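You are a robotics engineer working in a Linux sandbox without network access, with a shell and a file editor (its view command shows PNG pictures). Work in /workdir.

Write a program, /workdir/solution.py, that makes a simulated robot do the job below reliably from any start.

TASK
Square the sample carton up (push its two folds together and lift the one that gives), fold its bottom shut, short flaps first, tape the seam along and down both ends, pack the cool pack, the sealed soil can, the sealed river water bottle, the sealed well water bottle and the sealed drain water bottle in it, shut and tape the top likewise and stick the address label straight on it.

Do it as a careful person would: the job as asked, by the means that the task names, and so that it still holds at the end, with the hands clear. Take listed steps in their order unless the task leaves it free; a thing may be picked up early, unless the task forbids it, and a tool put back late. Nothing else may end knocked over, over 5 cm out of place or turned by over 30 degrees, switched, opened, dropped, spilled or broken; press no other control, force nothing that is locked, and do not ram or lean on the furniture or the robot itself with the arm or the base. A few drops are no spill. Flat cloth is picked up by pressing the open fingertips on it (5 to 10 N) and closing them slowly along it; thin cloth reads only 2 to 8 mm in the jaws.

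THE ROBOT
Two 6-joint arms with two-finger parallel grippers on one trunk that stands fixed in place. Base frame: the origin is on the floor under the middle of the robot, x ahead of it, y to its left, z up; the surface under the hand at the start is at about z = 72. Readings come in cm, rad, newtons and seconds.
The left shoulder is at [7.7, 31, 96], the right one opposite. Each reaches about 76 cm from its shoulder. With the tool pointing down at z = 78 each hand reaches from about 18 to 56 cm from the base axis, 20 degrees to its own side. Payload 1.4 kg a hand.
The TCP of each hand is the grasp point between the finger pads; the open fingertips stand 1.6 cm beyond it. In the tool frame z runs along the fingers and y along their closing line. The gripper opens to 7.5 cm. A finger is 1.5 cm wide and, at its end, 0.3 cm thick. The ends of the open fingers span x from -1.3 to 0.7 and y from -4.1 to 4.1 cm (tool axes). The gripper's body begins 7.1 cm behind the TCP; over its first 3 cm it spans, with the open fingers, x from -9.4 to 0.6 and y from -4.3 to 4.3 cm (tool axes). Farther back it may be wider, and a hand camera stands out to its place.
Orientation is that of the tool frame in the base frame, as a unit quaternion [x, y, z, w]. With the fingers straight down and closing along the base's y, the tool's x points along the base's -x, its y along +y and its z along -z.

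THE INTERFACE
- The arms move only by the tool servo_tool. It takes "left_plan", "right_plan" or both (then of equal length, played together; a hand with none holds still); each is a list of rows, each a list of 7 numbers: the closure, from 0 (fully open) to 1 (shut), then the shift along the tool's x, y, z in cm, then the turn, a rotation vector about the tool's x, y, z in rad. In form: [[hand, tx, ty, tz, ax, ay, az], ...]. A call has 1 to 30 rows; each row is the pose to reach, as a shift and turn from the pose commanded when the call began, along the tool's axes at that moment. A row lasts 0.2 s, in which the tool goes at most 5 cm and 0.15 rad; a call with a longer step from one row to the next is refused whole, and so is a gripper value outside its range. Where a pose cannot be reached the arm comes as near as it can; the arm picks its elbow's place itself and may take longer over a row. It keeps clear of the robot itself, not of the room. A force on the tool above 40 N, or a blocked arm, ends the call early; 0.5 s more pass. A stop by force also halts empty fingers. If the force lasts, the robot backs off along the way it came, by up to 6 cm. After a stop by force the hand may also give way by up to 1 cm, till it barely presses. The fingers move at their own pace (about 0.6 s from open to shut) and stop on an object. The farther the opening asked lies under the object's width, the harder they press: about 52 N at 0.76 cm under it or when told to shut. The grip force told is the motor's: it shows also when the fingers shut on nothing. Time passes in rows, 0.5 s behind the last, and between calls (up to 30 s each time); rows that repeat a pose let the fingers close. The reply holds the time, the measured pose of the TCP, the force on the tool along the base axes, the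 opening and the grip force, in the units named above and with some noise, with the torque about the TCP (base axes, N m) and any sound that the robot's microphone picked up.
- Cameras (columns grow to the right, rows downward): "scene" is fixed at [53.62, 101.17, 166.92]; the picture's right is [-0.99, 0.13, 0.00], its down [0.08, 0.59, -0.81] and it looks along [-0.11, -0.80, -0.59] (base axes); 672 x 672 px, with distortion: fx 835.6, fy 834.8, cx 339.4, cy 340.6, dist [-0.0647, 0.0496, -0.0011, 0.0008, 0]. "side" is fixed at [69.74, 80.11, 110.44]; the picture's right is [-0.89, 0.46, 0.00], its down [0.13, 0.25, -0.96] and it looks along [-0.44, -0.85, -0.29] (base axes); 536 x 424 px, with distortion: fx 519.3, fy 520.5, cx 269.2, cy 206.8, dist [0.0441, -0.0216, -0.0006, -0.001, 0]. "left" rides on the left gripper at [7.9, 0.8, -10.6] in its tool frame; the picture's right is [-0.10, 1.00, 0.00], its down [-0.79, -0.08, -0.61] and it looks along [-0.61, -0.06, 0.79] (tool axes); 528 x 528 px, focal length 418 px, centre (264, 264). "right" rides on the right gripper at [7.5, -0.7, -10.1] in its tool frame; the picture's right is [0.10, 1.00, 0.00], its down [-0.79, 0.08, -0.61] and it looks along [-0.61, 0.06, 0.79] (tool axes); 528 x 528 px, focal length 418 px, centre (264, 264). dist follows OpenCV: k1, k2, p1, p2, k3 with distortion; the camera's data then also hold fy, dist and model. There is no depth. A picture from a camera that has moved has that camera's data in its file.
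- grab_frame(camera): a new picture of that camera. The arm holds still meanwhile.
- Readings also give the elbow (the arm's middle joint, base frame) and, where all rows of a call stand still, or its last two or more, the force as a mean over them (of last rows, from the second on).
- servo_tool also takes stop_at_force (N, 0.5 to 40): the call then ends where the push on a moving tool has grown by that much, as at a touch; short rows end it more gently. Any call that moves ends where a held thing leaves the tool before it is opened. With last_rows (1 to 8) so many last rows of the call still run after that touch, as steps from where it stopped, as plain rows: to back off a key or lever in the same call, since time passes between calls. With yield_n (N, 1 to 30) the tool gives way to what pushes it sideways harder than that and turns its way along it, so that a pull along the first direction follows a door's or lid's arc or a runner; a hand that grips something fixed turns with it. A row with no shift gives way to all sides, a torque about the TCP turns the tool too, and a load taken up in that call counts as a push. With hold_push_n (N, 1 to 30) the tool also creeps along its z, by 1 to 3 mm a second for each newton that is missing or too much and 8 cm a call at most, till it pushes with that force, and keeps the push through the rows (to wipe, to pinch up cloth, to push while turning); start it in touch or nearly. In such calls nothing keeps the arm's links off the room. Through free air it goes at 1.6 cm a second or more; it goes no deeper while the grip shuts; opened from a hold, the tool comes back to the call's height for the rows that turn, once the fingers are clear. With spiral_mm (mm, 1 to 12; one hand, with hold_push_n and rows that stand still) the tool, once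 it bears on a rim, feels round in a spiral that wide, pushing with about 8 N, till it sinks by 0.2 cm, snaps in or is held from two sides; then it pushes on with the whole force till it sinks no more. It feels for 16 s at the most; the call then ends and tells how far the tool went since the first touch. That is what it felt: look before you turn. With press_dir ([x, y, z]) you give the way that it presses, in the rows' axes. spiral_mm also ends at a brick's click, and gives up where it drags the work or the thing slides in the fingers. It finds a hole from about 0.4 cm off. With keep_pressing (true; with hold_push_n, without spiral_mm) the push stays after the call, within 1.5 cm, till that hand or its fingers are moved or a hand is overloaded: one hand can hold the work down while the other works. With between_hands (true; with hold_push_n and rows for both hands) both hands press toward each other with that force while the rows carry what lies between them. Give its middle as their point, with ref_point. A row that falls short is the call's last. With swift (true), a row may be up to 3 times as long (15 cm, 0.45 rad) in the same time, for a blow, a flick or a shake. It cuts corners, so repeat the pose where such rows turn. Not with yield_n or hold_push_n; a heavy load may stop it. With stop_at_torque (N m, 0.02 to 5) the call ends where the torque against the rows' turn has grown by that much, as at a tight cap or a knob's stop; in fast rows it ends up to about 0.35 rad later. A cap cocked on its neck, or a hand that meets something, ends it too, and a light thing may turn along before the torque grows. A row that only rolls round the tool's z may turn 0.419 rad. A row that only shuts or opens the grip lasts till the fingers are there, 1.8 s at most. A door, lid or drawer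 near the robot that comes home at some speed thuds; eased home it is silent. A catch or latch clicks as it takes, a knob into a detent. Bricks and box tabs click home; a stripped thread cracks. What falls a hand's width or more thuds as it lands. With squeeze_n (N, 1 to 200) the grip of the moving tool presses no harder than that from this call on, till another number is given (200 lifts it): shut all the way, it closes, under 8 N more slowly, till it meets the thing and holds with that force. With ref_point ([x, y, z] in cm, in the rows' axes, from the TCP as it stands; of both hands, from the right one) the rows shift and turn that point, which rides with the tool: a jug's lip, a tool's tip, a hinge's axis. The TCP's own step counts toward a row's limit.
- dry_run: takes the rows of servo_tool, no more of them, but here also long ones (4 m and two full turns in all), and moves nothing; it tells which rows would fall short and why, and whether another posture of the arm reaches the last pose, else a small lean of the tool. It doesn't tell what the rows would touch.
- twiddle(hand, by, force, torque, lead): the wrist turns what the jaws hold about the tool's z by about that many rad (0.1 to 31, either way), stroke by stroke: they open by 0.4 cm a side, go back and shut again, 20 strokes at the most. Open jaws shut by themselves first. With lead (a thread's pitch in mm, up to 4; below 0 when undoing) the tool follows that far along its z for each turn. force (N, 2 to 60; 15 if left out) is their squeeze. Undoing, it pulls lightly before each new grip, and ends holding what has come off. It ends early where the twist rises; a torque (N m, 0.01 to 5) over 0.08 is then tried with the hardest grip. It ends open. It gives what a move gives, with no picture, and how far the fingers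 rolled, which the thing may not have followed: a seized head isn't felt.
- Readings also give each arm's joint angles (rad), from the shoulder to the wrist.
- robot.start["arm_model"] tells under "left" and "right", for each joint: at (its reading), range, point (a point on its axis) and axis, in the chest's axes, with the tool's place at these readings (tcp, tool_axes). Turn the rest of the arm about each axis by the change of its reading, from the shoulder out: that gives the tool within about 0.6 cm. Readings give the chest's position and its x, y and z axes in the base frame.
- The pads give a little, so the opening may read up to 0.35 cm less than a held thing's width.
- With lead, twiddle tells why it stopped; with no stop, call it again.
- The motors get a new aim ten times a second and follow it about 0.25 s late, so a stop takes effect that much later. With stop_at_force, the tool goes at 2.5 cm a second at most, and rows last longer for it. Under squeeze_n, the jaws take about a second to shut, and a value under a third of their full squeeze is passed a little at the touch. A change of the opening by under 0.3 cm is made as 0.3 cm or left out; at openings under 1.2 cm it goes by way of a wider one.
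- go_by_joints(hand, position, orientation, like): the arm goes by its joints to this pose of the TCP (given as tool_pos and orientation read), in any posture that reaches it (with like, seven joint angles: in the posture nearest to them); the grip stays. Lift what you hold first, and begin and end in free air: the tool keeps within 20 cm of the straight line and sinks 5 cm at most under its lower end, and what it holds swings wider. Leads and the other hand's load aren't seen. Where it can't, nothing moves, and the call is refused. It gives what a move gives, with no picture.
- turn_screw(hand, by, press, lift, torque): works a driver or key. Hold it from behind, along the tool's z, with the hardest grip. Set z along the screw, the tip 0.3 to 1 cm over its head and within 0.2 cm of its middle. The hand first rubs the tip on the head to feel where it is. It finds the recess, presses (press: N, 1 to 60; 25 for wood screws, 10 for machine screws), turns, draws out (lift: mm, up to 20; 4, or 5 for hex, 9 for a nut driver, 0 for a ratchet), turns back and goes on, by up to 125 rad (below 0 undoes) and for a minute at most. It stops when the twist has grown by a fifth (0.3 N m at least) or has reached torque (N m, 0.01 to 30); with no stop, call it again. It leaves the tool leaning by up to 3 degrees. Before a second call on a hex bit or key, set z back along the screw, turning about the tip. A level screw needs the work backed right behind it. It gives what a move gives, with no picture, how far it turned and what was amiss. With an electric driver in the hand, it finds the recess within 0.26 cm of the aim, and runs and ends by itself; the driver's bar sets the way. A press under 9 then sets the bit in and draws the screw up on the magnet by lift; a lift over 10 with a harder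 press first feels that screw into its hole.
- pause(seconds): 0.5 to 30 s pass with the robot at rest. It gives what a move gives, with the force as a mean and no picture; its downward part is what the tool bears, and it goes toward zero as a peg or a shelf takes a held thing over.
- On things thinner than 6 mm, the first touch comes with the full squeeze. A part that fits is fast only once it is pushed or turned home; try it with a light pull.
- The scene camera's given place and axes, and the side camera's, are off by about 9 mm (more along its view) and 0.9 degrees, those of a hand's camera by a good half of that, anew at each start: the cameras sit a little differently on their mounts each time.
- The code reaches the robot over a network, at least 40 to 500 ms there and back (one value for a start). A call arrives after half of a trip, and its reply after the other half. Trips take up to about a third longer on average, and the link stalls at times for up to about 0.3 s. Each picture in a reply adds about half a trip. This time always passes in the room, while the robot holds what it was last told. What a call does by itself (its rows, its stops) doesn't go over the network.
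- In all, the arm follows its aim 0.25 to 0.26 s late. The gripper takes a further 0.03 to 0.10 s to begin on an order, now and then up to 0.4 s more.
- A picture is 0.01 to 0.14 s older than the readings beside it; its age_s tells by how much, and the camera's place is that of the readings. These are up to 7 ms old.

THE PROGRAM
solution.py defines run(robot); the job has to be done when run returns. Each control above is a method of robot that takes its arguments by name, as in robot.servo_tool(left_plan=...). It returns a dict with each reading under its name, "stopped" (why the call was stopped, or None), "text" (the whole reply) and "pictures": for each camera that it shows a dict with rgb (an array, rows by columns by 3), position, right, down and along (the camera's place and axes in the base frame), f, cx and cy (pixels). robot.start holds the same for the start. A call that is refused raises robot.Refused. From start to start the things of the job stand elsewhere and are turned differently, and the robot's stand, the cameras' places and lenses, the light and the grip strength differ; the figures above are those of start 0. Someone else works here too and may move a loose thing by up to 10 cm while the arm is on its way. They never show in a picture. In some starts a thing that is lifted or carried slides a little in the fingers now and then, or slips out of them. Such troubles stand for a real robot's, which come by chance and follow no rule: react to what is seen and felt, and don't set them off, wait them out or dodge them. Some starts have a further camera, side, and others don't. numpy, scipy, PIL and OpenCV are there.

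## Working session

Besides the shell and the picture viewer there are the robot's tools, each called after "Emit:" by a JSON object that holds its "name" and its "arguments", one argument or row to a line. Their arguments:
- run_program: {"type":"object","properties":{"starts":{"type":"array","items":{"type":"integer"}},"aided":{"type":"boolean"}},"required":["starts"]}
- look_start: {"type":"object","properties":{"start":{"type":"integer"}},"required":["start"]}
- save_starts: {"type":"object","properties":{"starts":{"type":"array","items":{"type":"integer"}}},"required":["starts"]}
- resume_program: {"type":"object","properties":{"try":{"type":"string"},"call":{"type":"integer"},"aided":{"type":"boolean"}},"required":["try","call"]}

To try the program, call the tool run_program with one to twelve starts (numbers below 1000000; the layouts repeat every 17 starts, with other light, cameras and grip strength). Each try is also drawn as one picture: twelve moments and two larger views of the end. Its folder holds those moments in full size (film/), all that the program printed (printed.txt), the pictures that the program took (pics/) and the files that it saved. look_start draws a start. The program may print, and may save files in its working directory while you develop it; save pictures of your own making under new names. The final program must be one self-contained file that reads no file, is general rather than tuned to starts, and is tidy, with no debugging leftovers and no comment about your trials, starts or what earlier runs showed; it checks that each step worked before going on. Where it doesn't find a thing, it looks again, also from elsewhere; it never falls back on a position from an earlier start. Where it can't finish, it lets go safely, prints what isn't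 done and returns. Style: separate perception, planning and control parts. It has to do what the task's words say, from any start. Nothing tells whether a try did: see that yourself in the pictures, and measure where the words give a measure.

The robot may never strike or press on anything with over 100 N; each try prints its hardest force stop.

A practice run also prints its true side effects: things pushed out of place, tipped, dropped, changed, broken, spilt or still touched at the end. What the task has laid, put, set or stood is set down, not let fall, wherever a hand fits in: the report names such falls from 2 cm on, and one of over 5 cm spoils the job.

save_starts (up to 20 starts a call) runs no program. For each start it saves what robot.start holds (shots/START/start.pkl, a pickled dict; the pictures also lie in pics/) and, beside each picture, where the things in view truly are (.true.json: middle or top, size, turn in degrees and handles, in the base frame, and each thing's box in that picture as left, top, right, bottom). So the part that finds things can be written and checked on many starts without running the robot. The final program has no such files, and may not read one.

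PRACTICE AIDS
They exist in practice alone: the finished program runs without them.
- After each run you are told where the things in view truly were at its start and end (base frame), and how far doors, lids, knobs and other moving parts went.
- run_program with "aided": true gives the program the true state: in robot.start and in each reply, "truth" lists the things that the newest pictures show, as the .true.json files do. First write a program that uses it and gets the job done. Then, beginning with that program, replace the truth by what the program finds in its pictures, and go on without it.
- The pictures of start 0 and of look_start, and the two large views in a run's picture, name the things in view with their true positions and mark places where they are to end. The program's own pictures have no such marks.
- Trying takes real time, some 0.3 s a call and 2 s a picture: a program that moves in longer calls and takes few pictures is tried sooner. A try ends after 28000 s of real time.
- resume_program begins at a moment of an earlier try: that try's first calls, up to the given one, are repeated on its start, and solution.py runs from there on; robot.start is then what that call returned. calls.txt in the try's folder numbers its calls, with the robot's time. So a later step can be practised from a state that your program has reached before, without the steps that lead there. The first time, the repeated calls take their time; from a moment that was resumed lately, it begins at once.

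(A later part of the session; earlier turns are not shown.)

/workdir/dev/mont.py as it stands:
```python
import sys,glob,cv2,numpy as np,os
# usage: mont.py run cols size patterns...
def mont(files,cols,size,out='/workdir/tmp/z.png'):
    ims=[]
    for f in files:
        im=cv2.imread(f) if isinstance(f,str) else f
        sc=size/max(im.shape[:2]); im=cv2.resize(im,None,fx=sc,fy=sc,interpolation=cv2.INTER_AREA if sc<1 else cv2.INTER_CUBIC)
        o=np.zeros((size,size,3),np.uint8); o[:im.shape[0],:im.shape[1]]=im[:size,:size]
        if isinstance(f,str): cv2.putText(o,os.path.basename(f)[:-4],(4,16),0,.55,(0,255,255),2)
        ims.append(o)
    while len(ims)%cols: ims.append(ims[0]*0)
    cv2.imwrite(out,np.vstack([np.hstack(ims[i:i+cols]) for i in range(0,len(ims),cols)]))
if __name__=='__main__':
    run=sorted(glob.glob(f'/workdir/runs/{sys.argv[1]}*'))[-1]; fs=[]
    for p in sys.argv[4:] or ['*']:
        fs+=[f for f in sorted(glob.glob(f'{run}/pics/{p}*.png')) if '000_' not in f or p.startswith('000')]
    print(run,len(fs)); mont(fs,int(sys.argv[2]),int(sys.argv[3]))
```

```bash
cd /workdir; cat src/h_items.py src/k_items.py
```

```text
# ---- carrying the items

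DIPS = np.array([90, 100, 110, 80, 72, 64, 56, 48, 40, 31, 22])
HEADS = np.arange(0, 360, 20)
GRIP_SLACK = 1.8                         # how much wider than an item the fingers open
EXTRA_CARRY = 0.6                        # the room (cm) that one more carry is worth
HOVER = 4, 5                             # how far the hand waits over an item, and back along the fingers
UPRIGHT = np.eye(3)
# In the box: u, v, height, and a lean toward the robot that keeps the wrist off the far flap.
SLOTS = {'cool pack': (0, 0.8, 0.2, 8), 'soil can': (0, 0.4, 2.5, 3), 'river water bottle': (-9.2, 0, 0, 0),
         'well water bottle': (9.2, 0, 0, 0), 'drain water bottle': (0, -5.5, 0, 0)}


def at_item(item, foot, head, dip, lean=UPRIGHT):
    """The open hand at an item, over this point of its foot."""
    return Target.tip(foot + (item.grip_height + PAD[2]) * lean[:, 2], lean @ aim(head, dip), item.width + GRIP_SLACK, PAD)


def item_load(item, grip):
    points = item.place.world(grid((-item.reach, 0, item.reach), (0,), np.linspace(0.3, 0.8, 2) * item.height))
    return Load(item.weight, in_hand(grip, points.mean(0)), as_spheres(in_hand(grip, points), item.width / 2))


def rate_grips(arms, hand, item, feet, heads, solids, work=(), able=True, lean=UPRIGHT, shift=0.0):
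    """The room for a hand at an item and over it, for each foot point, heading and dip."""
    heads = np.asarray(heads, float)
    rot = lean @ aim(heads[:, None], DIPS)
    pos = np.asarray(feet)[:, None, None] + (item.grip_height + PAD[2]) * lean[:, 2] - rot @ PAD
    pos += shift * heading(heads)[:, None]
    rot, room = np.broadcast_to(rot, pos.shape + (3,)), np.where(able, 2.5, -9.0) + 0 * pos[..., 0]
    other = arms[OTHER[hand]].spheres(PARKED, FULL_GAP)[::4], RADII[::4] + 4
    for lift, back in ((0, 0), (4, 0), (8, 0), (19, 0)) if work else ((0, 0), HOVER, (9, 0)):
        able = room > -1
        poses = pos[able] + lift * Z - back * rot[able][..., 2], rot[able], item.width + (1.2 if work else GRIP_SLACK)
        room[able] = np.minimum(room[able], ease(arms[hand], *poses, solids, other=other, work=work))
        if work:
            room[able] = np.minimum(room[able], 1 + room_at_work(*poses, work))
    return room - np.abs(DIPS - 90) / 150


class Goal:
    """Where an item may be set down: foot points, headings, and each hand's room for them at each dip."""

    def __init__(self, feet, heads, rooms, in_box=False, lean=UPRIGHT):
        self.feet, self.heads, self.rooms, self.in_box, self.lean = feet, heads, rooms, in_box, lean


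def table_goal(world, arms, item, zone, near, solids=()):
    """Spots on the table that are clear of a zone, the better the nearer to a point."""
    feet = grid(np.arange(18, 74, 2), np.arange(-50, 60, 2), [TABLE_Z])
    feet, radius = feet[world.table.inset(feet) > 3], item.width / 2 + 0.4
    points = feet[:, None, None] + heading(HEADS)[:, None] * np.unique([-item.reach, 0, item.reach])[:, None]
    solids, low = [*world.solids(item), *solids], zone[zone[:, 2] - zone[:, 3] < TABLE_Z + item.height + 1.8]
    free = (world.table.inset(points).min(-1) > radius + 1) & (clearance(points + Z, radius, solids) > 1.8)
    for index in np.flatnonzero(free.any(1)) if len(low) else ():
        free[index] &= separation(points[index, ..., :2], np.full(points.shape[2], radius), low[:, :2], low[:, 3]) > 2
    order = [index for index in norm(feet - near).argsort() if free[index].any()]
    order = order[:120:2] + order[120::6]
    detour = norm(feet[order] - near)[:, None, None] / 60
    rooms = {hand: np.min([rate_grips(arms, hand, item, feet[order], HEADS, solids, able=free[order, :, None], shift=shift)
                           for shift in {0, -item.reach}], 0) - detour for hand in HANDS}
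    return Goal(feet[order], HEADS, rooms)


def box_goal(world, arms, item):
    """An item's slot in the box."""
    box, (u, v, height, lean) = world.carton, SLOTS[item.name]
    feet, heads = [box.place.at(u, v, BOARD * 2 + height)], box.place.yaw + np.arange(0, 360, 180 if item.period else 15)
    work, lean = box.panels() + [solid for other in world.packed for solid in other.solids()], turn(box.place.u, lean)
    rooms = {hand: rate_grips(arms, hand, item, feet, heads, world.solids(item, box), work, DIPS > 70, lean) for hand in HANDS}
    return Goal(feet, heads, rooms, True, lean)


class Carry:
    """How a hand takes an item and sets it down: at the same dip, so that the item stays upright."""

    def __init__(self, item, hand, dip, shift, pick_head, foot, set_head, lean):
        self.item, self.hand, self.dip, self.shift = item, hand, dip, shift
        self.pick_head, self.pick_yaw, self.foot, self.set_head, self.lean = pick_head, item.place.yaw, foot, set_head, lean
        self.merit, self.final = 0.0, True

    def pick(self):
        item = self.item
        head = self.pick_head + (wrap(item.place.yaw - self.pick_yaw, item.period) if item.period else 0)
        return at_item(item, item.place.origin + self.shift * heading(head), head, self.dip)

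    def setting(self):
        return at_item(self.item, self.foot + self.shift * heading(self.set_head), self.set_head, self.dip, self.lean)

    def sweep(self, arms):
        """The spheres of the arm while it takes the item."""
        pick, arm = self.pick(), arms[self.hand]
        centres = arm.spheres(arm.solve(pick.pos + np.outer((0, 4), Z), pick.rot)[0], pick.gap).reshape(-1, 3)
        return np.c_[centres, np.resize(RADII, len(centres))]

    def blockers(self, world, arms):
        return [other for other in world.items
                if other is not self.item and room_for(self.sweep(arms), other.solids()) < 0.6]


def plan_carry(world, arms, item, goal, pinned):
    """The best single carry to a goal. Other items may have to give way first, but not the pinned ones."""
    best, fixed = None, world.solids(item, *(other for other in world.items if other not in pinned))
    takes = grid((0,), HEADS) if not item.period else grid(
        (0,) if goal.in_box else (0, -item.reach), item.place.yaw + np.array([0, 180]))
    for hand in HANDS if len(goal.feet) else ():
        sets = goal.rooms[hand].reshape(-1, len(DIPS))
        for shift, head in takes:
            at = [item.place.origin + shift * heading(head)], [head]
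            bare, amid = (rate_grips(arms, hand, item, *at, solids)[0, 0] for solids in (fixed, world.solids(item)))
            for dip in np.flatnonzero(np.minimum(bare, sets.max(0)) > -0.8):
                foot, turn_to = np.unravel_index(sets[:, dip].argmax(), goal.rooms[hand].shape[:2])
                carry = Carry(item, hand, DIPS[dip], shift, head, goal.feet[foot], goal.heads[turn_to], goal.lean)
                count = len(carry.blockers(world, arms))
                rooms = np.array([(bare if count else amid)[dip], sets[:, dip].max()])
                carry.merit = 0.8 * rooms.min() + 0.1 * rooms.sum() + shift / 12 - 1.3 * EXTRA_CARRY * count
                if not best or carry.merit > best.merit:
                    best = carry
    return best


def plan_bringing(world, arms, item, goal, pinned=()):
    """The next carry that brings an item to a goal: at once, or to a spot where it can be taken better."""
    if not len(goal.feet):
        return None
    direct, ends = plan_carry(world, arms, item, goal, pinned), {hand: goal.rooms[hand].max((0, 1)) for hand in HANDS}
    if direct and direct.merit > np.max(list(ends.values())) - EXTRA_CARRY:
        return direct
    spots = table_goal(world, arms, item, NO_SPHERES, (item.place.origin + world.carton.place.at(-20, -15)) / 2)
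    onward = np.max([np.minimum(spots.rooms[hand], ends[hand]) for hand in HANDS], (0, 3), initial=-9)
    onward = np.maximum(onward, np.minimum(spots.rooms[LEFT][..., 0], 0))
    onward = np.maximum(onward, np.roll(onward, len(HEADS) // 2, 1)) if item.period else onward.max(1, keepdims=True)
    spots.rooms = {hand: np.minimum(rooms, onward[..., None]) + 0.1 * (rooms - 2) for hand, rooms in spots.rooms.items()}
    relay = plan_carry(world, arms, item, spots, pinned)
    if not relay or (direct and direct.merit > relay.merit - EXTRA_CARRY):
        return direct
    relay.final = False
    return relay


class Packer(Worker):
    """Moving the items about."""

    carry = None                         # the one that was begun last

    def take_item(self, carry):
        """Pick an item up. Returns False if it no longer stands where the carry was planned for."""
        hands, item, hand, self.carry = self.hands, carry.item, carry.hand, carry
        self.park(OTHER[hand])
        self.travel(hand, carry.pick().raised(HOVER[0]).backed(HOVER[1]))
        place = sight(item, self.eyes.take(hand)) or self.confirm(item, hand)
        moved, item.place = place.distance(item.place), place
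        if moved > 2:
            return False
        grip = carry.pick()
        hands.descend(hand, grip.raised(HOVER[0] / 2).backed(HOVER[1] / 2), grip)
        hands.grip(hand, 0)
        if abs(hands.gap(hand) - item.width) > 0.7:
            raise Setback(f'the {item.name} is not in the fingers')
        hands.loads[hand] = item_load(item, grip)
        hands.move(1.5, **{hand: grip.raised(9).opened(0)})
        return True

    def set_item(self, carry, in_box):
        hands, item, hand, end = self.hands, carry.item, carry.hand, carry.setting().opened(0)
        inward = (self.world.carton.place.origin - carry.foot) * [0.14, 0.14, 0]
        way = [end.raised(19).shifted(inward), end.raised(10).shifted(inward), end.raised(5)] if in_box else [end.raised(9)]
        self.travel(hand, way[0], without=(item,))
        hands.move(**{hand: way + [end.raised(1.2)]})
        hands.settle(hand)
        if hands.gap(hand) < item.width - 0.8:
            raise Setback(f'the {item.name} has slipped out')
        hands.move(CREEP, **{hand: end.raised(0 if in_box else -0.4)})
        hands.loads[hand] = Load()
        item.place = Place(*carry.foot[:2], carry.set_head)
        item.place.origin[2] = carry.foot[2]
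        gap = item.width + (1.2 if in_box else GRIP_SLACK)
        hands.move(**{hand: end})
        hands.grip(hand, gap)
        away = way[::-1] if in_box else [end.raised(HOVER[0]).backed(HOVER[1])]
        hands.move(2.5, **{hand: [target.opened(gap) for target in away]})

    def regain(self, carry):
        """After a setback: put the item back if it is still held, and find it again."""
        hands, item, hand = self.hands, carry.item, carry.hand
        if hands.loads[hand].weight and hands.gap(hand) > item.width - 0.8:
            self.withdraw(hand)
            self.travel(hand, carry.pick().opened(0).raised(9), without=(item,))
            hands.move(**{hand: carry.pick().opened(0).raised(1.2)})
            hands.move(CREEP, **{hand: carry.pick().opened(0)})
        if hands.loads[hand].weight:
            hands.loads[hand] = Load()
            item.place = Place(*hands.pose(hand).pos[:2], item.place.yaw)
        hands.grip(hand, item.width + GRIP_SLACK)
        hands.move(**{hand: hands.targets[hand].raised(max(0, TABLE_Z + 12 - hands.targets[hand].pos[2]))})
        self.find(item)

    def bring(self, item, goal_for, zone=NO_SPHERES, pinned=()):
        """Bring an item to a goal, by way of another spot if need be; items in the way are moved first."""
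        world = self.world
        for _ in range(8):
            goal = goal_for(item)
            carry = plan_bringing(world, self.arms, item, goal, pinned)
            if carry is None:
                break
            blockers = carry.blockers(world, self.arms)
            if blockers and len(pinned) < 2:
                self.put_aside(blockers[0], np.vstack([zone, carry.sweep(self.arms)]), (*pinned, item))
                continue
            try:
                if self.take_item(carry):
                    self.set_item(carry, goal.in_box and carry.final)
                    if carry.final:
                        return
            except Setback as setback:
                print(f'Trying again: {setback}')
                self.regain(carry)
        raise Setback(f'no way to move the {item.name}')

    def put_aside(self, item, zone, pinned=()):
        box = Box(self.work, 90).upright().solids()
        self.bring(item, lambda _: table_goal(self.world, self.arms, item, zone, item.place.origin, box), zone, pinned)

    def clear(self, zone):
        """Move all items out of the spheres that the work needs."""
        for _ in range(8):
            for item in in_the_way(self.world, zone)[:1]:
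                self.put_aside(item, zone)

    def pack(self):
        world = self.world
        while world.items:
            item = world.items[0]
            self.bring(item, lambda _: box_goal(world, self.arms, item))
            world.packed.append(world.items.pop(0))
        self.park(*HANDS)
        self.find_box(1, 6)
```

```bash
cd /workdir; cat src/j_worker.py
```

```text
# =====================================================================================================
# The job
# =====================================================================================================

OVERVIEWS = {LEFT: [((35, 42, 124), (45, 42)), ((42, 25, 124), (58, 18)), ((36, 14, 124), (38, -2))],
             RIGHT: [((20, -60, 117), (12, -54)), ((38, -38, 124), (45, -40)), ((34, -18, 122), (32, -18))]}


class Worker:
    """The robot with its senses and its map of the table: travelling, looking and finding."""

    def __init__(self, robot):
        self.hands = Hands(robot)
        self.eyes = Eyes(self.hands)
        self.world = World()
        self.arms = self.hands.arms
        self.work = None                        # where the box is worked on
        self.zone = NO_SPHERES                  # the space that is to be kept free for that
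        self.last_seen = self.world.flat        # the carton, as the cameras last showed it
        self.scores = {}

    # ---- travelling

    def travel(self, hand, goal, gap=None, without=()):
        """Take a hand round all obstacles to a target or a posture."""
        hands, arm, exact = self.hands, self.arms[hand], isinstance(goal, Target)
        if exact:
            gap = goal.gap
            goal, leeway = arm.solve(goal.pos, goal.rot)
            if leeway < -0.06:
                raise Setback('a pose is out of reach')
        now = hands.targets[hand]
        gap = now.gap if gap is None else gap
        solids, other, widest = self.world.solids(*without), hands.spheres(OTHER[hand]), max(gap, hands.gap(hand))
        route = plan_route(arm, arm.solve(now.pos, now.rot)[0], goal,
                           lambda q: room_left(arm, q, widest, solids, other=other, held=hands.loads[hand].spheres))
        hands.follow(hand, route, gap, 0.6 if hands.loads[hand].weight else 1.0)
        if not exact:
            hands.anchor(hand)
        if exact:
            hands.settle(hand)

    def park(self, *hands):
        for hand in hands:
            if np.abs(self.hands.joints(hand) - PARKED).max() > 0.1:
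                self.travel(hand, PARKED)

    def approach(self, **targets):
        """Bring hands to their targets; an arm that stands in the way is parked first."""
        for hand, target in targets.items():
            arm = self.arms[hand]
            there = arm.spheres(arm.solve(target.pos, target.rot)[0], target.gap)
            if separation(there, WIDE_RADII, *self.hands.spheres(OTHER[hand])) < (8 if hand in list(targets)[:1] else 1):
                self.park(OTHER[hand])
            self.travel(hand, target)

    def withdraw(self, hand):
        """Open a pinch and draw the hand back from whatever it touches; a load is only lifted clear."""
        hands, arm, loaded = self.hands, self.arms[hand], self.hands.loads[hand].weight
        if not loaded:
            with suppress(Stopped):
                hands.grip(hand, min(FULL_GAP, max(hands.targets[hand].gap, hands.gap(hand) + 1.6)))
        solids = self.world.solids(*[self.world.gun] * (loaded > 1), *self.world.items * (loaded > 0))
        for back, up in ((0 if loaded else 4.5, 0), (0, 6), (0, 6), (0, 6)):
            if room_left(arm, hands.joints(hand), hands.gap(hand), solids, held=hands.loads[hand].spheres) > 2.5:
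                return
            goal = hands.targets[hand].backed(back).raised(up)
            if ease(arm, goal.pos[None], goal.rot[None], goal.gap, [], other=hands.spheres(OTHER[hand]))[0] > -1:
                with suppress(Setback):
                    hands.move(1.0, **{hand: goal})

    # ---- looking

    def overview(self, hand, eye, spot):
        """The easiest posture that puts a hand's camera at `eye`, looking at a spot on the table."""
        arm, (offset, tilt) = self.arms[hand], self.eyes.mount(hand)
        line = np.array([*spot, TABLE_Z]) - eye
        rot = aim(bearing(line), np.degrees(np.arcsin(-unit(line)[2])), np.arange(0, 360, 10)) @ spin(0, -0.1) @ tilt.T
        pos = eye - rot @ offset
        q = arm.solve(pos, rot)[0]
        return q[(np.minimum(ease(arm, pos, rot, FULL_GAP, []), 4) - 0.3 * np.abs(q[:, 5])).argmax()]

    def look_at(self, hand, points, distances=(25, 38), without=(), unlike=()):
        """A picture from a viewpoint that shows as many of the points as may be, away from earlier ones."""
        arm, points = self.arms[hand], np.atleast_2d(points)
        q, seen, eyes = sample_views(arm, self.eyes.mount(hand), points.mean(0, keepdims=True), distances,
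                                     self.world.solids(), self.hands.spheres(OTHER[hand]), 1500)
        if not len(q):
            return None
        x, y, _ = np.moveaxis(image_points(arm, self.eyes.mount(hand), q, points), -1, 0)
        seen = (np.abs(x) < 0.6) & (y > -0.6) & (y < np.where(np.abs(x) < 0.2, 0.3, -0.1))
        seen &= in_sight(eyes, points, self.world.solids(*without))
        score = (4 * seen.mean(1) + unit(eyes - points.mean(0))[:, 2]
                 - norm((q - self.hands.joints(hand)) * JOINT_SWEEP) / 80)
        for picture in unlike:
            score -= np.maximum(0, 1 - norm(eyes - picture.pos) / 20)
        self.travel(hand, q[score.argmax()], FULL_GAP)
        return self.eyes.take(hand)

    # ---- the first survey

    def survey(self):
        """Calibrate arms and cameras, and map the table."""
        world, pictures = self.world, []
        for views in zip(OVERVIEWS[LEFT], OVERVIEWS[RIGHT]):
            for hand, view in zip(HANDS, views):
                self.hands.follow(hand, [self.hands.joints(hand), self.overview(hand, *view)], FULL_GAP)
                pictures.append(self.eyes.take(hand))
        pictures.append(self.eyes.take('scene'))
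        singles = [Survey([picture], (40, 0), 65) for picture in pictures]
        for bottle in world.bottles:
            bottle.place = consensus(bottle, singles)
        world.carton.place = Survey(pictures, (35, -5), 65).search(world.carton, np.arange(-195, -14, 6))[0]
        landmarks = [thing for thing in (world.carton, *world.bottles) if thing.place is not None]
        sightings = self.sight_all(landmarks, pictures)
        calibrate(self.eyes, pictures, sightings)
        self.map_table(pictures)
        spots = np.vstack([world.carton.place.world(cuboid(FLAT_ENDS, (-FLAT_SIDE, FLAT_SIDE), (2,)))]
                          + [bottle.place.at(0, 0, 8.5) for bottle in world.bottles if bottle.place is not None])
        for hand in HANDS:
            self.park(OTHER[hand])
            for posture in calibration_views(self.arms[hand], self.eyes.mount(hand), spots, world.solids(),
                                             self.hands.spheres(OTHER[hand]), 6):
                self.travel(hand, posture)
                pictures.append(self.eyes.take(hand))
                sightings += self.sight_all(landmarks, pictures[-1:])
        self.park(RIGHT)
        pictures.append(self.eyes.take('scene'))
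        self.residual = calibrate(self.eyes, pictures, sightings + self.sight_all(landmarks, pictures[-1:]))
        for hand in HANDS:
            self.hands.adopt(hand)
        for hand in (RIGHT, LEFT, None):
            doubtful = self.map_table(pictures)
            if not doubtful:
                return
            for thing in doubtful if hand else ():
                picture = self.look_at(hand, self.outline_points(thing), (30, 45), (thing,), pictures)
                pictures += [picture] if picture else []
                self.park(hand)
        raise Setback(f'the {doubtful[0].name} is not to be seen')

    @staticmethod
    def sight_all(things, pictures):
        sightings = [(thing, picture, sight(thing, picture)) for thing in things for picture in pictures]
        return [sighting for sighting in sightings if sighting[2] is not None]

    def map_table(self, pictures):
        """Find the table and all things on it. Returns those that don't show clearly."""
        world, survey = self.world, Survey(pictures, (35, -5), 90)
        world.table = find_table(survey)
        facing = world.table.place.yaw - 90
        cells = np.dstack([survey.points, np.full(survey.points.shape[:2], TABLE_Z)])
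        allowed = world.table.inset(cells) > 0
        turns = {world.leaflet: facing + np.arange(-12, 13, 4), world.carton: facing + np.arange(-90, 90, 5)}
        doubtful = []
        for thing in [world.leaflet, world.carton, world.feeder, world.gun, *world.bottles, *world.items[:2]]:
            place, score = survey.search(thing, turns.get(thing), allowed)
            thing.place, quality = measure(thing, place, pictures)
            self.scores[thing.name] = score, quality
            doubtful += [thing] * (not is_clear(score, quality))
            for solid in thing.solids():
                allowed &= solid.distance(cells) > 0
        return doubtful

    # ---- finding things again

    def search_near(self, thing, pictures, reach=15, turns=36):
        """Where the pictures show a thing that may have been shifted a little, and how clearly."""
        survey = Survey(pictures, thing.place.origin, reach + thing.radius)
        cells = np.dstack([survey.points, np.full(survey.points.shape[:2], TABLE_Z)])
        allowed = norm(cells - thing.place.origin) < reach
        allowed &= clearance(cells[..., None, :] + Z / 2, 0.0, self.world.solids(thing, *self.world.items)) > 0
        return survey.search(thing, thing.place.yaw + np.arange(-turns, turns + 1, 4) if thing.period else None, allowed)

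    def outline_points(self, thing):
        corners = np.vstack([solid.centre + (CORNERS * solid.half) @ solid.rot.T for solid in thing.solids()])
        return corners[corners[:, 2] > TABLE_Z + 0.5] + Z

    def views_of(self, thing, distances, hands=HANDS):
        """More and more pictures of a thing: yields all that were taken so far."""
        pictures = [self.eyes.take('scene')]
        for hand in sorted(hands, key=lambda hand: norm(self.arms[hand].base - thing.place.origin)) * 2:
            picture = self.look_at(hand, self.outline_points(thing), distances, (thing,), pictures)
            if picture:
                pictures.append(picture)
                yield pictures

    def find(self, thing, hands=HANDS):
        """Measure a thing anew; from more viewpoints, and further round, as long as it doesn't show clearly."""
        for pictures in self.views_of(thing, (20 + thing.radius / 2, 32 + thing.radius / 2), hands):
            for reach, turns in ((15, 36), (24, 180)):
                place, score = self.search_near(thing, pictures, reach, turns)
                place, quality = measure(thing, place, pictures)
                self.scores[thing.name] = score, quality
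                if is_clear(score, quality):
                    thing.place = place
                    return
        raise Setback(f'the {thing.name} is not to be seen')

    def check_things(self):
        """A glance from the scene camera, to follow whatever has been moved."""
        world, pictures = self.world, [self.eyes.take('scene')]
        for thing in world.loose():
            points = thing.place.world(thing.pattern[0][0])
            shown = in_sight(pictures[0].pos[None], points, world.solids(thing))[0] & (pictures[0].classes_at(points) != HIDDEN)
            if shown.mean() > 0.8 and self.search_near(thing, pictures, 2, 4)[1] < 0.3:
                place, score = self.search_near(thing, pictures)
                print('MOVED', thing.name, score, place.numbers - thing.place.numbers)
                if score > 0.5:
                    thing.place = place
                self.find(thing)

    def confirm(self, thing, *hands):
        """From where the hands wait: make sure that a thing is still in its place, and measure it once more."""
        pictures = [self.eyes.take(name) for name in ('scene', *hands)]
        (_, anywhere), (_, here) = self.search_near(thing, pictures, 12, 20), self.search_near(thing, pictures, 2, 4)
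        self.scores[thing.name] = anywhere, here
        if anywhere > max(here + 0.15, 0.3):
            raise Setback(f'the {thing.name} is not where it was')
        return measure(thing, thing.place, pictures, 0.7)[0]

    def find_box(self, shear=6, flaps=10, hands=HANDS, or_else=()):
        """Measure the opened carton anew; its shear and its flaps may have changed by about so much."""
        world = self.world
        for pictures in self.views_of(world.carton, (36, 50), hands):
            box, quality = locate_box([world.carton, *or_else], pictures, [3, 3, 8, shear] + [flaps] * 4)
            self.scores['box'] = quality, len(pictures)
            if quality > 0.55:
                world.carton, self.last_seen = box, box.at()
                return box
        raise Setback('the carton is not to be seen as expected')

    def find_carton(self):
        """Find the carton after a setback: it may be as it was last seen, as it was to be, or in between."""
        world = self.world
        guesses = [Box(state.place, 4, lying=True) if state is world.flat else state
                   for state in (world.carton, self.last_seen)]
        world.carton, *others = guesses + [box.at(shear=40) for box in guesses if box.shear < 10]
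        if max(box.angles[FAR_SIDE] for box in guesses) > 60:
            others += world.carton.sprung()
        box = self.find_box(15 if world.carton.on_flaps else 2, 3 if world.carton.lying else 15, or_else=others)
        if box.lying and box.shear < 9:
            world.carton = self.last_seen = world.flat
            world.flat.place = box.place
            self.find(world.flat)

    def confirm_box(self, *hands, flaps=0):
        """From where the hands wait: make sure that the carton is still in its place."""
        box = self.world.carton
        seen, _ = locate_box([box], [self.eyes.take(name) for name in ('scene', *hands)], [3, 3, 6, 0] + [flaps] * 4)
        self.scores['box'] = seen.numbers - box.numbers
        if seen.place.distance(box.place) > 1.8 or abs(seen.place.yaw - box.place.yaw) > 7:
            raise Setback('the carton is not where it was')
        return seen
```

```bash
cd /workdir; ls runs | tail -14; ls runs/132_start41 runs/132_start41/film; cat dev/summ dev/lq
```

```text
130_start30
131_start30
132_start36
132_start37
132_start38
132_start40
132_start41
132_start42
132_start43
132_start48
132_start49
132_start51
132_start52
132_start56
runs/132_start41:
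calls.txt
film
film.png
free.pkl
log.txt
pics
printed.txt
sol_copy.py
solution.py
state
todo_copy.py

runs/132_start41/film:
00_0s.png
01_60s.png
02_122s.png
03_212s.png
04_280s.png
05_365s.png
06_428s.png
07_469s.png
08_507s.png
09_571s.png
10_615s.png
11_647s.png
#!/bin/bash
# summary of runs: checkpoints, setbacks, aborts
for d in /workdir/runs/$1*; do echo "--- $(basename $d): $(grep '^== ' $d/log.txt | awk '{printf "%s@%s ", $4, $3}')"; grep -h "Setback\|Trying\|ABORT\|Error\|MOVED\|Not done\|labelled\|thud\|FAILED" $d/log.txt | cut -c1-${2:-150}; done
#!/bin/bash
# quiet log: hide uneventful single-hand moves
grep -v "^#[^|]*e-\?0\.[0-9],-\?0\.[0-9],-\?0\.[0-9] a[0-3] g[0-9.]* $" /workdir/runs/$1/log.txt | cut -c1-${3:-190} | tail -${2:-100}
```

```bash
cd /workdir; dev/summ 132_start41; grep -n "off\|MOVED\|carry\|find " runs/132_start41/log.txt | cut -c1-200 | head -40; cat dev/at.py
```

```text
--- 132_start41: 1@44 2@60 3@106 4@136 5@184 5@288 end@302 
Setback while trying to square the carton up: a way is out of reach
Setback while trying to stand it up: the flap is not in the fingers
MOVED river water bottle 0.5833333134651184 [ 5.8 -5.3 -0. ]
Setback while trying to fold the long bottom flaps: the river water bottle is not to be seen
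Trying again: the river water bottle is not in the fingers
Trying again: the river water bottle is not in the fingers
Setback while trying to fold the long bottom flaps: the river water bottle is not to be seen
MOVED river water bottle 0.5555555820465088 [-1.  -4.9 -0. ]
Setback while trying to fold the long bottom flaps: the river water bottle is not to be seen
Trying again: the river water bottle is not in the fingers
Trying again: the river water bottle is not in the fingers
Setback while trying to fold the long bottom flaps: the river water bottle is not to be seen
== checkpoint 288 5 fold the long bottom flaps FAILED cpu=8 t=624
Not done: fold the long bottom flaps; tape the bottom; turn the box over; pack the samples; fold the short top flaps; fold the long top flaps; tape th
26:   off
27:== checkpoint 44 1 find everything on the table  cpu=13 t=106
29:   find tape gun [ 44.4 -26.9  11.5] err [0.2 0.7 1.5] [0.85, 0.81]
38:   find tape gun [ 35.8 -33.4 -54.6] err [ 0.4 -0.   1.4] [0.78, 0.63]
41:   off
53:   find carton [ 39.    3.8 -68.2] err [-0.3  0.3  0.8] [0.94, 1.09]
89:   off
120:   off river[-5.4  0.5  0. ]
191:   off river[-5.4  0.5  0. ]
193:MOVED river water bottle 0.5833333134651184 [ 5.8 -5.3 -0. ]
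197:   find river water bottle [61.6 14.2  0. ] err [ 0.5 -4.9  0. ] [0.26, 0.07]
206:carry river water bottle left 48 0.0 0 [64. 12. 72.] 0 2.2 True
216:   find river water bottle [61.4 19.4  0. ] err [0.3 0.3 0. ] [0.61, 0.32]
217:carry river water bottle left 64 0.0 0 [56. 22. 72.] 0 2.2 True
227:   find river water bottle [62.4 19.1  0. ] err [ 1.3 -0.   0. ] [0.47, 0.0]
235:MOVED river water bottle 0.5555555820465088 [-1.  -4.9 -0. ]
241:   find river water bottle [61.4 14.1  0. ] err [ 0.3 -5.   0. ] [0.11, 0.05]
253:carry river water bottle left 48 0.0 0 [64. 12. 72.] 0 2.2 True
264:   find river water bottle [61.  16.6 -0. ] err [-0.1 -2.5  0. ] [0.58, 0.32]
265:carry river water bottle left 64 0.0 340 [60. 22. 72.] 0 2.2 True
275:   find river water bottle [60.8 17.3  0. ] err [-0.3 -1.8  0. ] [0.5, 0.0]
277:   off leafl[-2.   1.2  0.2] river[-0.3 -1.8  0. ]
284:   find tape gun [ 35.7 -33.3 -54.9] err [0.3 0.1 1.1] [0.76, 0.72]
# at.py RUN first last cols size [cams] : pictures taken between two calls, cropped about the box
import sys,glob,json,re; sys.path.insert(0,'/workdir/dev')
from mont import *; from base import load
run=sorted(glob.glob(f'/workdir/runs/{sys.argv[1]}*'))[-1]; a,b=map(int,sys.argv[2:4])
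calls=[int(l.split()[0]) for l in open(run+'/calls.txt') if 'grab_frame' in l]
fs=[f for f in sorted(glob.glob(run+'/pics/*.png'),key=lambda f:int(os.path.basename(f).split('_')[0])) if '/000_' not in f]
calls=calls[len(calls)-len(fs):]; ims=[]; cams=sys.argv[6].split(',') if len(sys.argv)>6 else None
for n,f in zip(calls,fs):
    cam=f.split('_')[-1][:-4]
    if a<=n<=b and (not cams or cam in cams):
        im=cv2.imread(f)
        if len(sys.argv)>7:
            P=np.array(sys.argv[7:10],float); c=load(f[:-4]); s=int(c.K[0,0]*float(sys.argv[10])/np.linalg.norm(P-c.pos)); im=cv2.getRectSubPix(im,(2*s,2*s),tuple(map(float,c.proj(P))))
        im=cv2.resize(im,(int(sys.argv[5]),)*2,interpolation=cv2.INTER_CUBIC); cv2.putText(im,f'{n} {cam}',(4,16),0,.55,(0,255,255),2); ims.append(im)
print(len(ims)); os.system('rm -f /workdir/tmp/z.png'); mont(ims,int(sys.argv[4]),int(sys.argv[5]))
```

View /workdir/runs/132_start41/film.png

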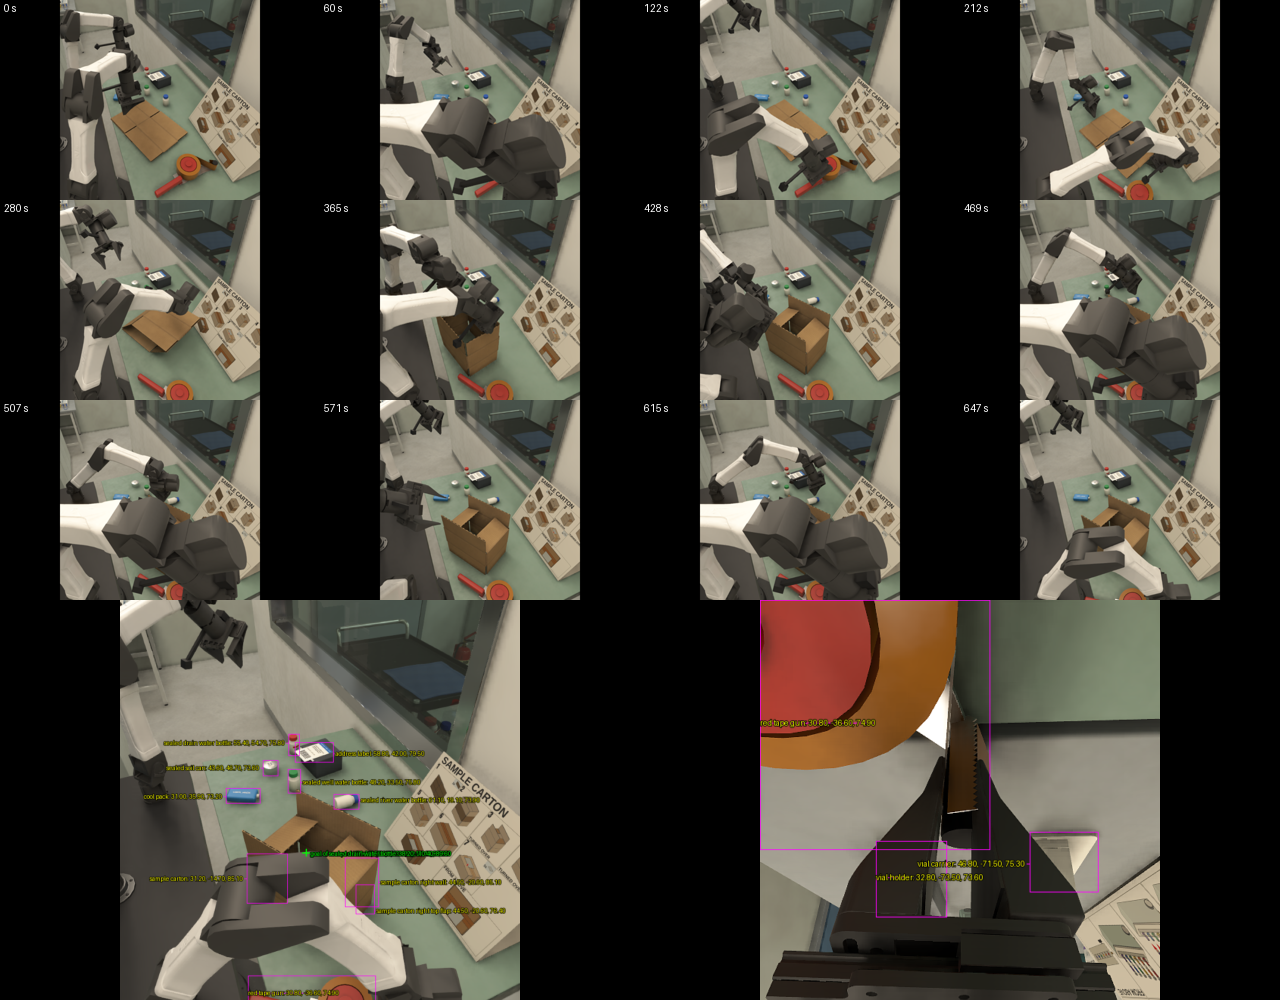

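```bash
cd /workdir; sed -n 89,122p runs/132_start41/log.txt | cut -c1-200; sed -n 284,310p runs/132_start41/log.txt | cut -c1-170; cat runs/132_start41/printed.txt | head; python3 dev/at.py 132_start41 100 137 4 330 scene 52 15 76 24
```

```text
   off
== checkpoint 106 3 square the carton up  cpu=3 t=261
#108 approach:2320 R 29,-11,88 e-0.2,-0.1,-0.2 a1 g5.4 
#111 raise_by_flap:2751 R 44,0,97 e-0.1,0.1,-0.2 a0 g0.9 
   T [41.5, 5.5, 72.2] yaw -65 tilt 0 | Bw=133 Lw=47 Rw=47
#112 raise_by_flap:2751 R 47,1,98 e-0.1,0.1,-0.0 a0 g0.9 
#113 raise_by_flap:2752 R 47,1,98 e-0.1,0.1,-0.0 a0 g0.0 
Setback while trying to stand it up: the flap is not in the fingers
#115 let_go:3331 L 28,11,112 e-0.4,-0.0,-0.1 a0 g7.5 | R 47,1,98 e-0.1,0.1,-0.0 a0 g0.0 
#116 withdraw:2327 R 47,1,98 e-0.1,0.1,-0.0 a0 g1.6 
#117 withdraw:2327 L 28,11,112 e-0.4,-0.1,-0.1 a0 g7.5 
#118 park:2311 L 37,51,111 e0.1,0.1,-0.2 a0 g7.5 
#119 park:2311 R 37,-51,111 e-0.0,-0.2,-0.2 a0 g1.6 
#121 look_at:2362 L 28,9,112 e-0.3,0.0,0.1 a0 g7.5 
   box  [ 41.1   5.7 -63.9  47.3  -0.1   1.8   2.   -0.1] err [-0.4  0.2  1.1  0.1 -0.1  1.8  2.  -0.1] (np.float64(0.94), 2)
#124 approach:2320 L 30,-7,88 e-0.1,0.0,0.1 a0 g6.1 
#125 approach:2320 L 30,-7,88 e-0.2,-0.0,0.1 a0 g6.1 
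#128 raise_by_flap:2751 L 48,-1,95 e-0.3,0.1,-0.5 a1 g1.2 
   T [47.6, 6.1, 77.3] yaw -59 tilt 24 | Bb=-2 Bw=120 Lw=60 Rw=60
#129 raise_by_flap:2751 L 51,0,97 e-0.1,0.0,0.2 a1 g0.9 
   T [46.1, 6.4, 79.9] yaw -64 tilt 38 |
#130 raise_by_flap:2752 L 51,0,97 e0.0,-0.0,0.3 a1 g0.3 
   T [45.3, 6.7, 80.2] yaw -65 tilt 41 | Bb=-5 Bw=124 Lw=56 Rw=56
#131 raise_by_flap:2756 L 38,-12,97 e0.0,0.2,0.2 a0 g0.3 
   T [23.3, -7.3, 85.0] yaw -77 tilt 82 | Bb=4 Bw=121 Lw=59 Rw=59
#132 raise_by_flap:2757 L 38,-12,97 e-0.1,0.2,0.3 a0 g1.9 
   T [23.6, -7.2, 85.0] yaw -77 tilt 83 | Bb=1
#133 raise_by_flap:2759 L 42,-11,102 e-0.4,0.9,0.2 a1 g3.5 
   T [25.2, -6.8, 85.1] yaw -77 tilt 90 |
#135 look_at:2362 R 27,-24,113 e-0.2,0.3,0.1 a1 g7.5 
   box  [ 33.7  -9.2 -77.2  58.8  -0.9   6.3   7.7  -0.1] err [ 0.8  0.1 -0.2 -0.  -0.5  4.9  7.7 -0.4] (np.float64(1.0416666666666667), 2)
   off river[-5.4  0.5  0. ]
== checkpoint 136 4 stand it up  cpu=3 t=335
#138 approach:2320 L 28,3,100 e-0.2,0.0,0.0 a0 g5.0 
   find tape gun [ 35.7 -33.3 -54.9] err [0.3 0.1 1.1] [0.76, 0.72]
#297 grasp_gun:2955 R 40,-46,81 e-0.0,0.1,-0.2 a0 g4.5 
#300 descend:768 R 40,-46,76 e-0.0,0.1,-0.0 a0 g4.5 
#301 descend:770 R 40,-46,75 e-0.0,0.2,-0.0 a0 g4.5 
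#302 grasp_gun:2959 R 40,-46,75 e-0.1,-0.1,0.0 a1 g1.4 
Not done: fold the long bottom flaps; tape the bottom; turn the box over; pack the samples; fold the short top flaps; fold the long top flaps; tape the top; take the labe
== checkpoint 302 end t=647
10
```

```bash
cd /workdir; cat src/l_erect.py
```

```text
AJAR = 28                                # a tube that is sheared flatter than this can't be stood up


class Erector(Packer):
    """From the flat carton to the square tube, standing bottom up."""

    def style(self, motion, subject, **conditions):
        """The best style for a motion among the things as they stand."""
        solids = self.world.solids(self.world.carton)
        (style,), (room,) = motion.rate(self.arms[motion.hand], subject, solids, **conditions)
        if room < -1:
            raise Setback('no room for the hand')
        return style

    def way(self, motion, subject, **conditions):
        return motion.way(subject, *self.style(motion, subject, **conditions))

    def slide_flat(self, goal):
        """Slide the flat carton to a place under a fingertip of each hand."""
        hands, world, flat = self.hands, self.world, self.world.carton
        for _ in range(5):
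            if flat.place.moved(8).distance(goal.moved(8)) < 1.2 and abs(wrap(flat.place.yaw - goal.yaw)) < 4:
                return
            path, ways = slide_path(world, goal), None
            for count in (9, 5) if path else ():
                ways = ways or plan_slide(world, self.arms, path[:count], world.solids(flat))
            if not ways:
                raise Setback('no way to slide the carton')
            self.approach(**{hand: way[0].raised(5) for hand, way in ways.items()})
            self.confirm(flat, *HANDS)
            hands.move(**{hand: way[0].raised(1.2) for hand, way in ways.items()})
            hands.move(CREEP, ramp=0.7, **{hand: [way[0], way[0].pushing(-4 * Z)] for hand, way in ways.items()})
            hands.move(1.2, **{hand: [b.pushing(2.2 * unit(b.pos - a.pos + 1e-6) - 4 * Z) for a, b in zip(way, way[1:])]
                               for hand, way in ways.items()})
            hands.move(**{hand: [way[-1], way[-1].raised(7)] for hand, way in ways.items()})
            flat.place = path[len(ways[LEFT]) - 1]
            self.find(flat)

    def pop_open(self, flat, start):
        """Press the right fold against the left fingertip and lift it. Returns the carton's place if it gave.

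        Only a push near the seam between the two layers opens the carton; a lower one clamps it shut.
        """
        hands = self.hands
        hands.skim(RIGHT, start, -8 * flat.u)
        touch = Target.tip(hands.pose(RIGHT).point(), start.rot)
        flat, lifted = flat.moved(flat.local(touch.point())[0] - 0.2 - FLAT_ENDS[1]), touch.raised(2.5)
        hands.move(0.5, right=[touch.pushing(-3 * flat.u), lifted.pushing(-5 * flat.u)])
        if hands.lag(RIGHT) @ flat.u > -1.2:
            hands.move(0.6, right=[lifted.pushing(-16 * flat.u), prising(flat, 22, start.rot),
                                           prising(flat, 38, start.rot)])
            if norm(hands.pose(RIGHT).point() - flat.at(FLAT_ENDS[0])) < 38.1:
                return flat
            hands.move(0.6, right=[lifted.pushing(-3 * flat.u), touch.pushing(-3 * flat.u)])
        else:
            hands.move(0.6, right=lifted.shifted(2 * flat.u))
        hands.move(0.6, right=touch.shifted(2 * flat.u + 0.5 * Z))
        return None

    def prise_flat(self, stop, lift):
        """Set a fingertip on the table beyond each fold and make the right fold give. Returns the carton's place."""
        hands, flat = self.hands, self.world.flat.place
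        self.approach(left=stop[0], right=lift[0])
        self.confirm(self.world.flat, *HANDS)
        hands.move(1.0, left=stop[1].raised(1.3), right=lift[1].raised(1.3))
        hands.move(CREEP, left=stop[1].raised(-0.6), right=lift[1].raised(-0.6))
        floor, rot = hands.pose(RIGHT).point()[2], lift[0].rot
        hands.move(CREEP, left=stop[1].shifted(hands.lag(LEFT) - 0.9 * Z), right=lift[1].raised(floor - TABLE_Z + 1.2))
        for height in (0.84, 0.98, 0.7, 0.9, 0.6):
            opened = self.pop_open(flat, Target.tip([*hands.targets[RIGHT].point()[:2], floor + height], rot))
            if opened:
                return opened
        raise Setback('the fold does not give')

    def reach_folds(self, stop, rot):
        """Set a fingertip at each fold of a tube that is only ajar."""
        hands, tube = self.hands, self.world.carton
        self.approach(left=stop[0], right=Target.tip(fold_arc(tube.place, tube.shear, 19) + 3 * Z, rot, 0))
        self.confirm_box(*HANDS)
        hands.move(1.0, left=stop[1].raised(1.3), right=Target.tip(fold_arc(tube.place, tube.shear, 18), rot))
        hands.move(CREEP, left=stop[1].raised(-0.9), right=prising(tube.place, tube.shear, rot).slack())

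    def square_up(self):
        """Push the carton's folds together and lift the right one, till the tube stays open."""
        hands, carton = self.hands, self.world.carton
        stop, lift = self.way(STOP_FOLD, carton.place), self.way(LIFT_FOLD, carton.place)
        rot = lift[0].rot
        if carton is self.world.flat:
            place, reached = self.prise_flat(stop, lift), 38
        else:
            place, reached = carton.place, carton.shear
            self.reach_folds(stop, rot)
        self.world.carton = Box(place, TUBE_SHEAR, lying=True)
        hands.move(1.0, right=[prising(place, angle, rot) for angle in np.linspace(reached + 12, 110, 5)])
        back = [(angle, 15.9) for angle in range(100, 49, -10)] + [(42, 17.5), (40, 21)]
        hands.move(1.0, right=[Target.tip(fold_arc(place, *stop), rot) for stop in back])
        hands.move(left=[stop[1].raised(2), stop[0].raised(8).shifted(-3 * place.u)],
                   right=Target.tip(fold_arc(place, 45, 27), rot))

    def open_carton(self):
        world = self.world
        if world.carton is world.flat:
            self.slide_flat(self.flat_place)
        if world.carton is world.flat or world.carton.lying and world.carton.shear < AJAR:
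            self.square_up()
            if self.find_box(15, 3).shear < AJAR:
                raise Setback('the carton has closed again')

    def stand_up(self):
        """Stand the lying tube on its top flaps at the work place."""
        self.open_carton()
        lying = self.world.carton
        if lying.lying:
            room, hand, style, standing = plan_raising(self.arms, lying, self.holding_place(), self.world.solids(lying))
            if room < -1:
                raise Setback('no room to stand the carton up')
            needed = raising_zone(lying, hand, style, standing, berth=0)
            with suppress(Setback):
                for item in in_the_way(self.world, needed):
                    self.put_aside(item, np.vstack([needed, self.zone]))
            self.raise_by_flap(hand, standing, *style)
            if self.find_box(15, 8, or_else=[lying]).lying:
                raise Setback('the carton does not stand')

    def raise_by_flap(self, hand, standing, dip, skew, roll):
        """Lift the lying carton by its uppermost flap, carry it to its place and set it down on end."""
        hands, lying = self.hands, self.world.carton
        fork = fork_flap(lying, dip, skew, roll)
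        self.approach(**{hand: fork[0]})
        self.confirm_box(hand)
        hands.move(1.2, **{hand: fork[1:]})
        hands.grip(hand, 0)
        if hands.gap(hand) < 0.12:
            raise Setback('the flap is not in the fingers')
        self.world.carton = standing
        hands.move(1.5, 5, **{hand: carry_tube(lying, standing, skew, roll)})
        hands.grip(hand, 2.0)
        upright = raised_flap(lying_like(standing), 88, 72, skew, roll).opened(3.5)
        hands.move(1.0, **{hand: [upright, upright.raised(FORK_DEPTH + 3)]})

    def holding_place(self):
        return plan_holding(self.world, self.arms, self.work)[0]

    def hold_square(self):
        """Pinch both short flaps and pull the tube square."""
        hands, box, place = self.hands, self.world.carton, self.holding_place()
        self.approach(**{hand: pinch_end(box, hand).opened(5).backed(PINCH_HOVER) for hand in HANDS})
        self.confirm_box(*HANDS)
        hands.move(1.2, **{hand: pinch_end(box, hand).opened(5) for hand in HANDS})
        hands.move(rest=4, **{hand: pinch_end(box, hand) for hand in HANDS})
        if min(map(hands.gap, HANDS)) < 0.12:
            raise Setback('a short flap is not in the fingers')
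        stages = [box.at(box.place.toward(place, 0.5), (box.shear + 90) / 2), box.at(place, 90),
                  box.at(place.moved(yaw=-8), 100), box.at(place, 92)]
        hands.move(1.2, 5, **{hand: [pinch_end(stage, hand) for stage in stages] for hand in HANDS})
        lag = sum(map(hands.lag, HANDS)) / 2
        self.world.carton = box.at(place.moved(v=0.7 * lag @ place.v), 90)
```

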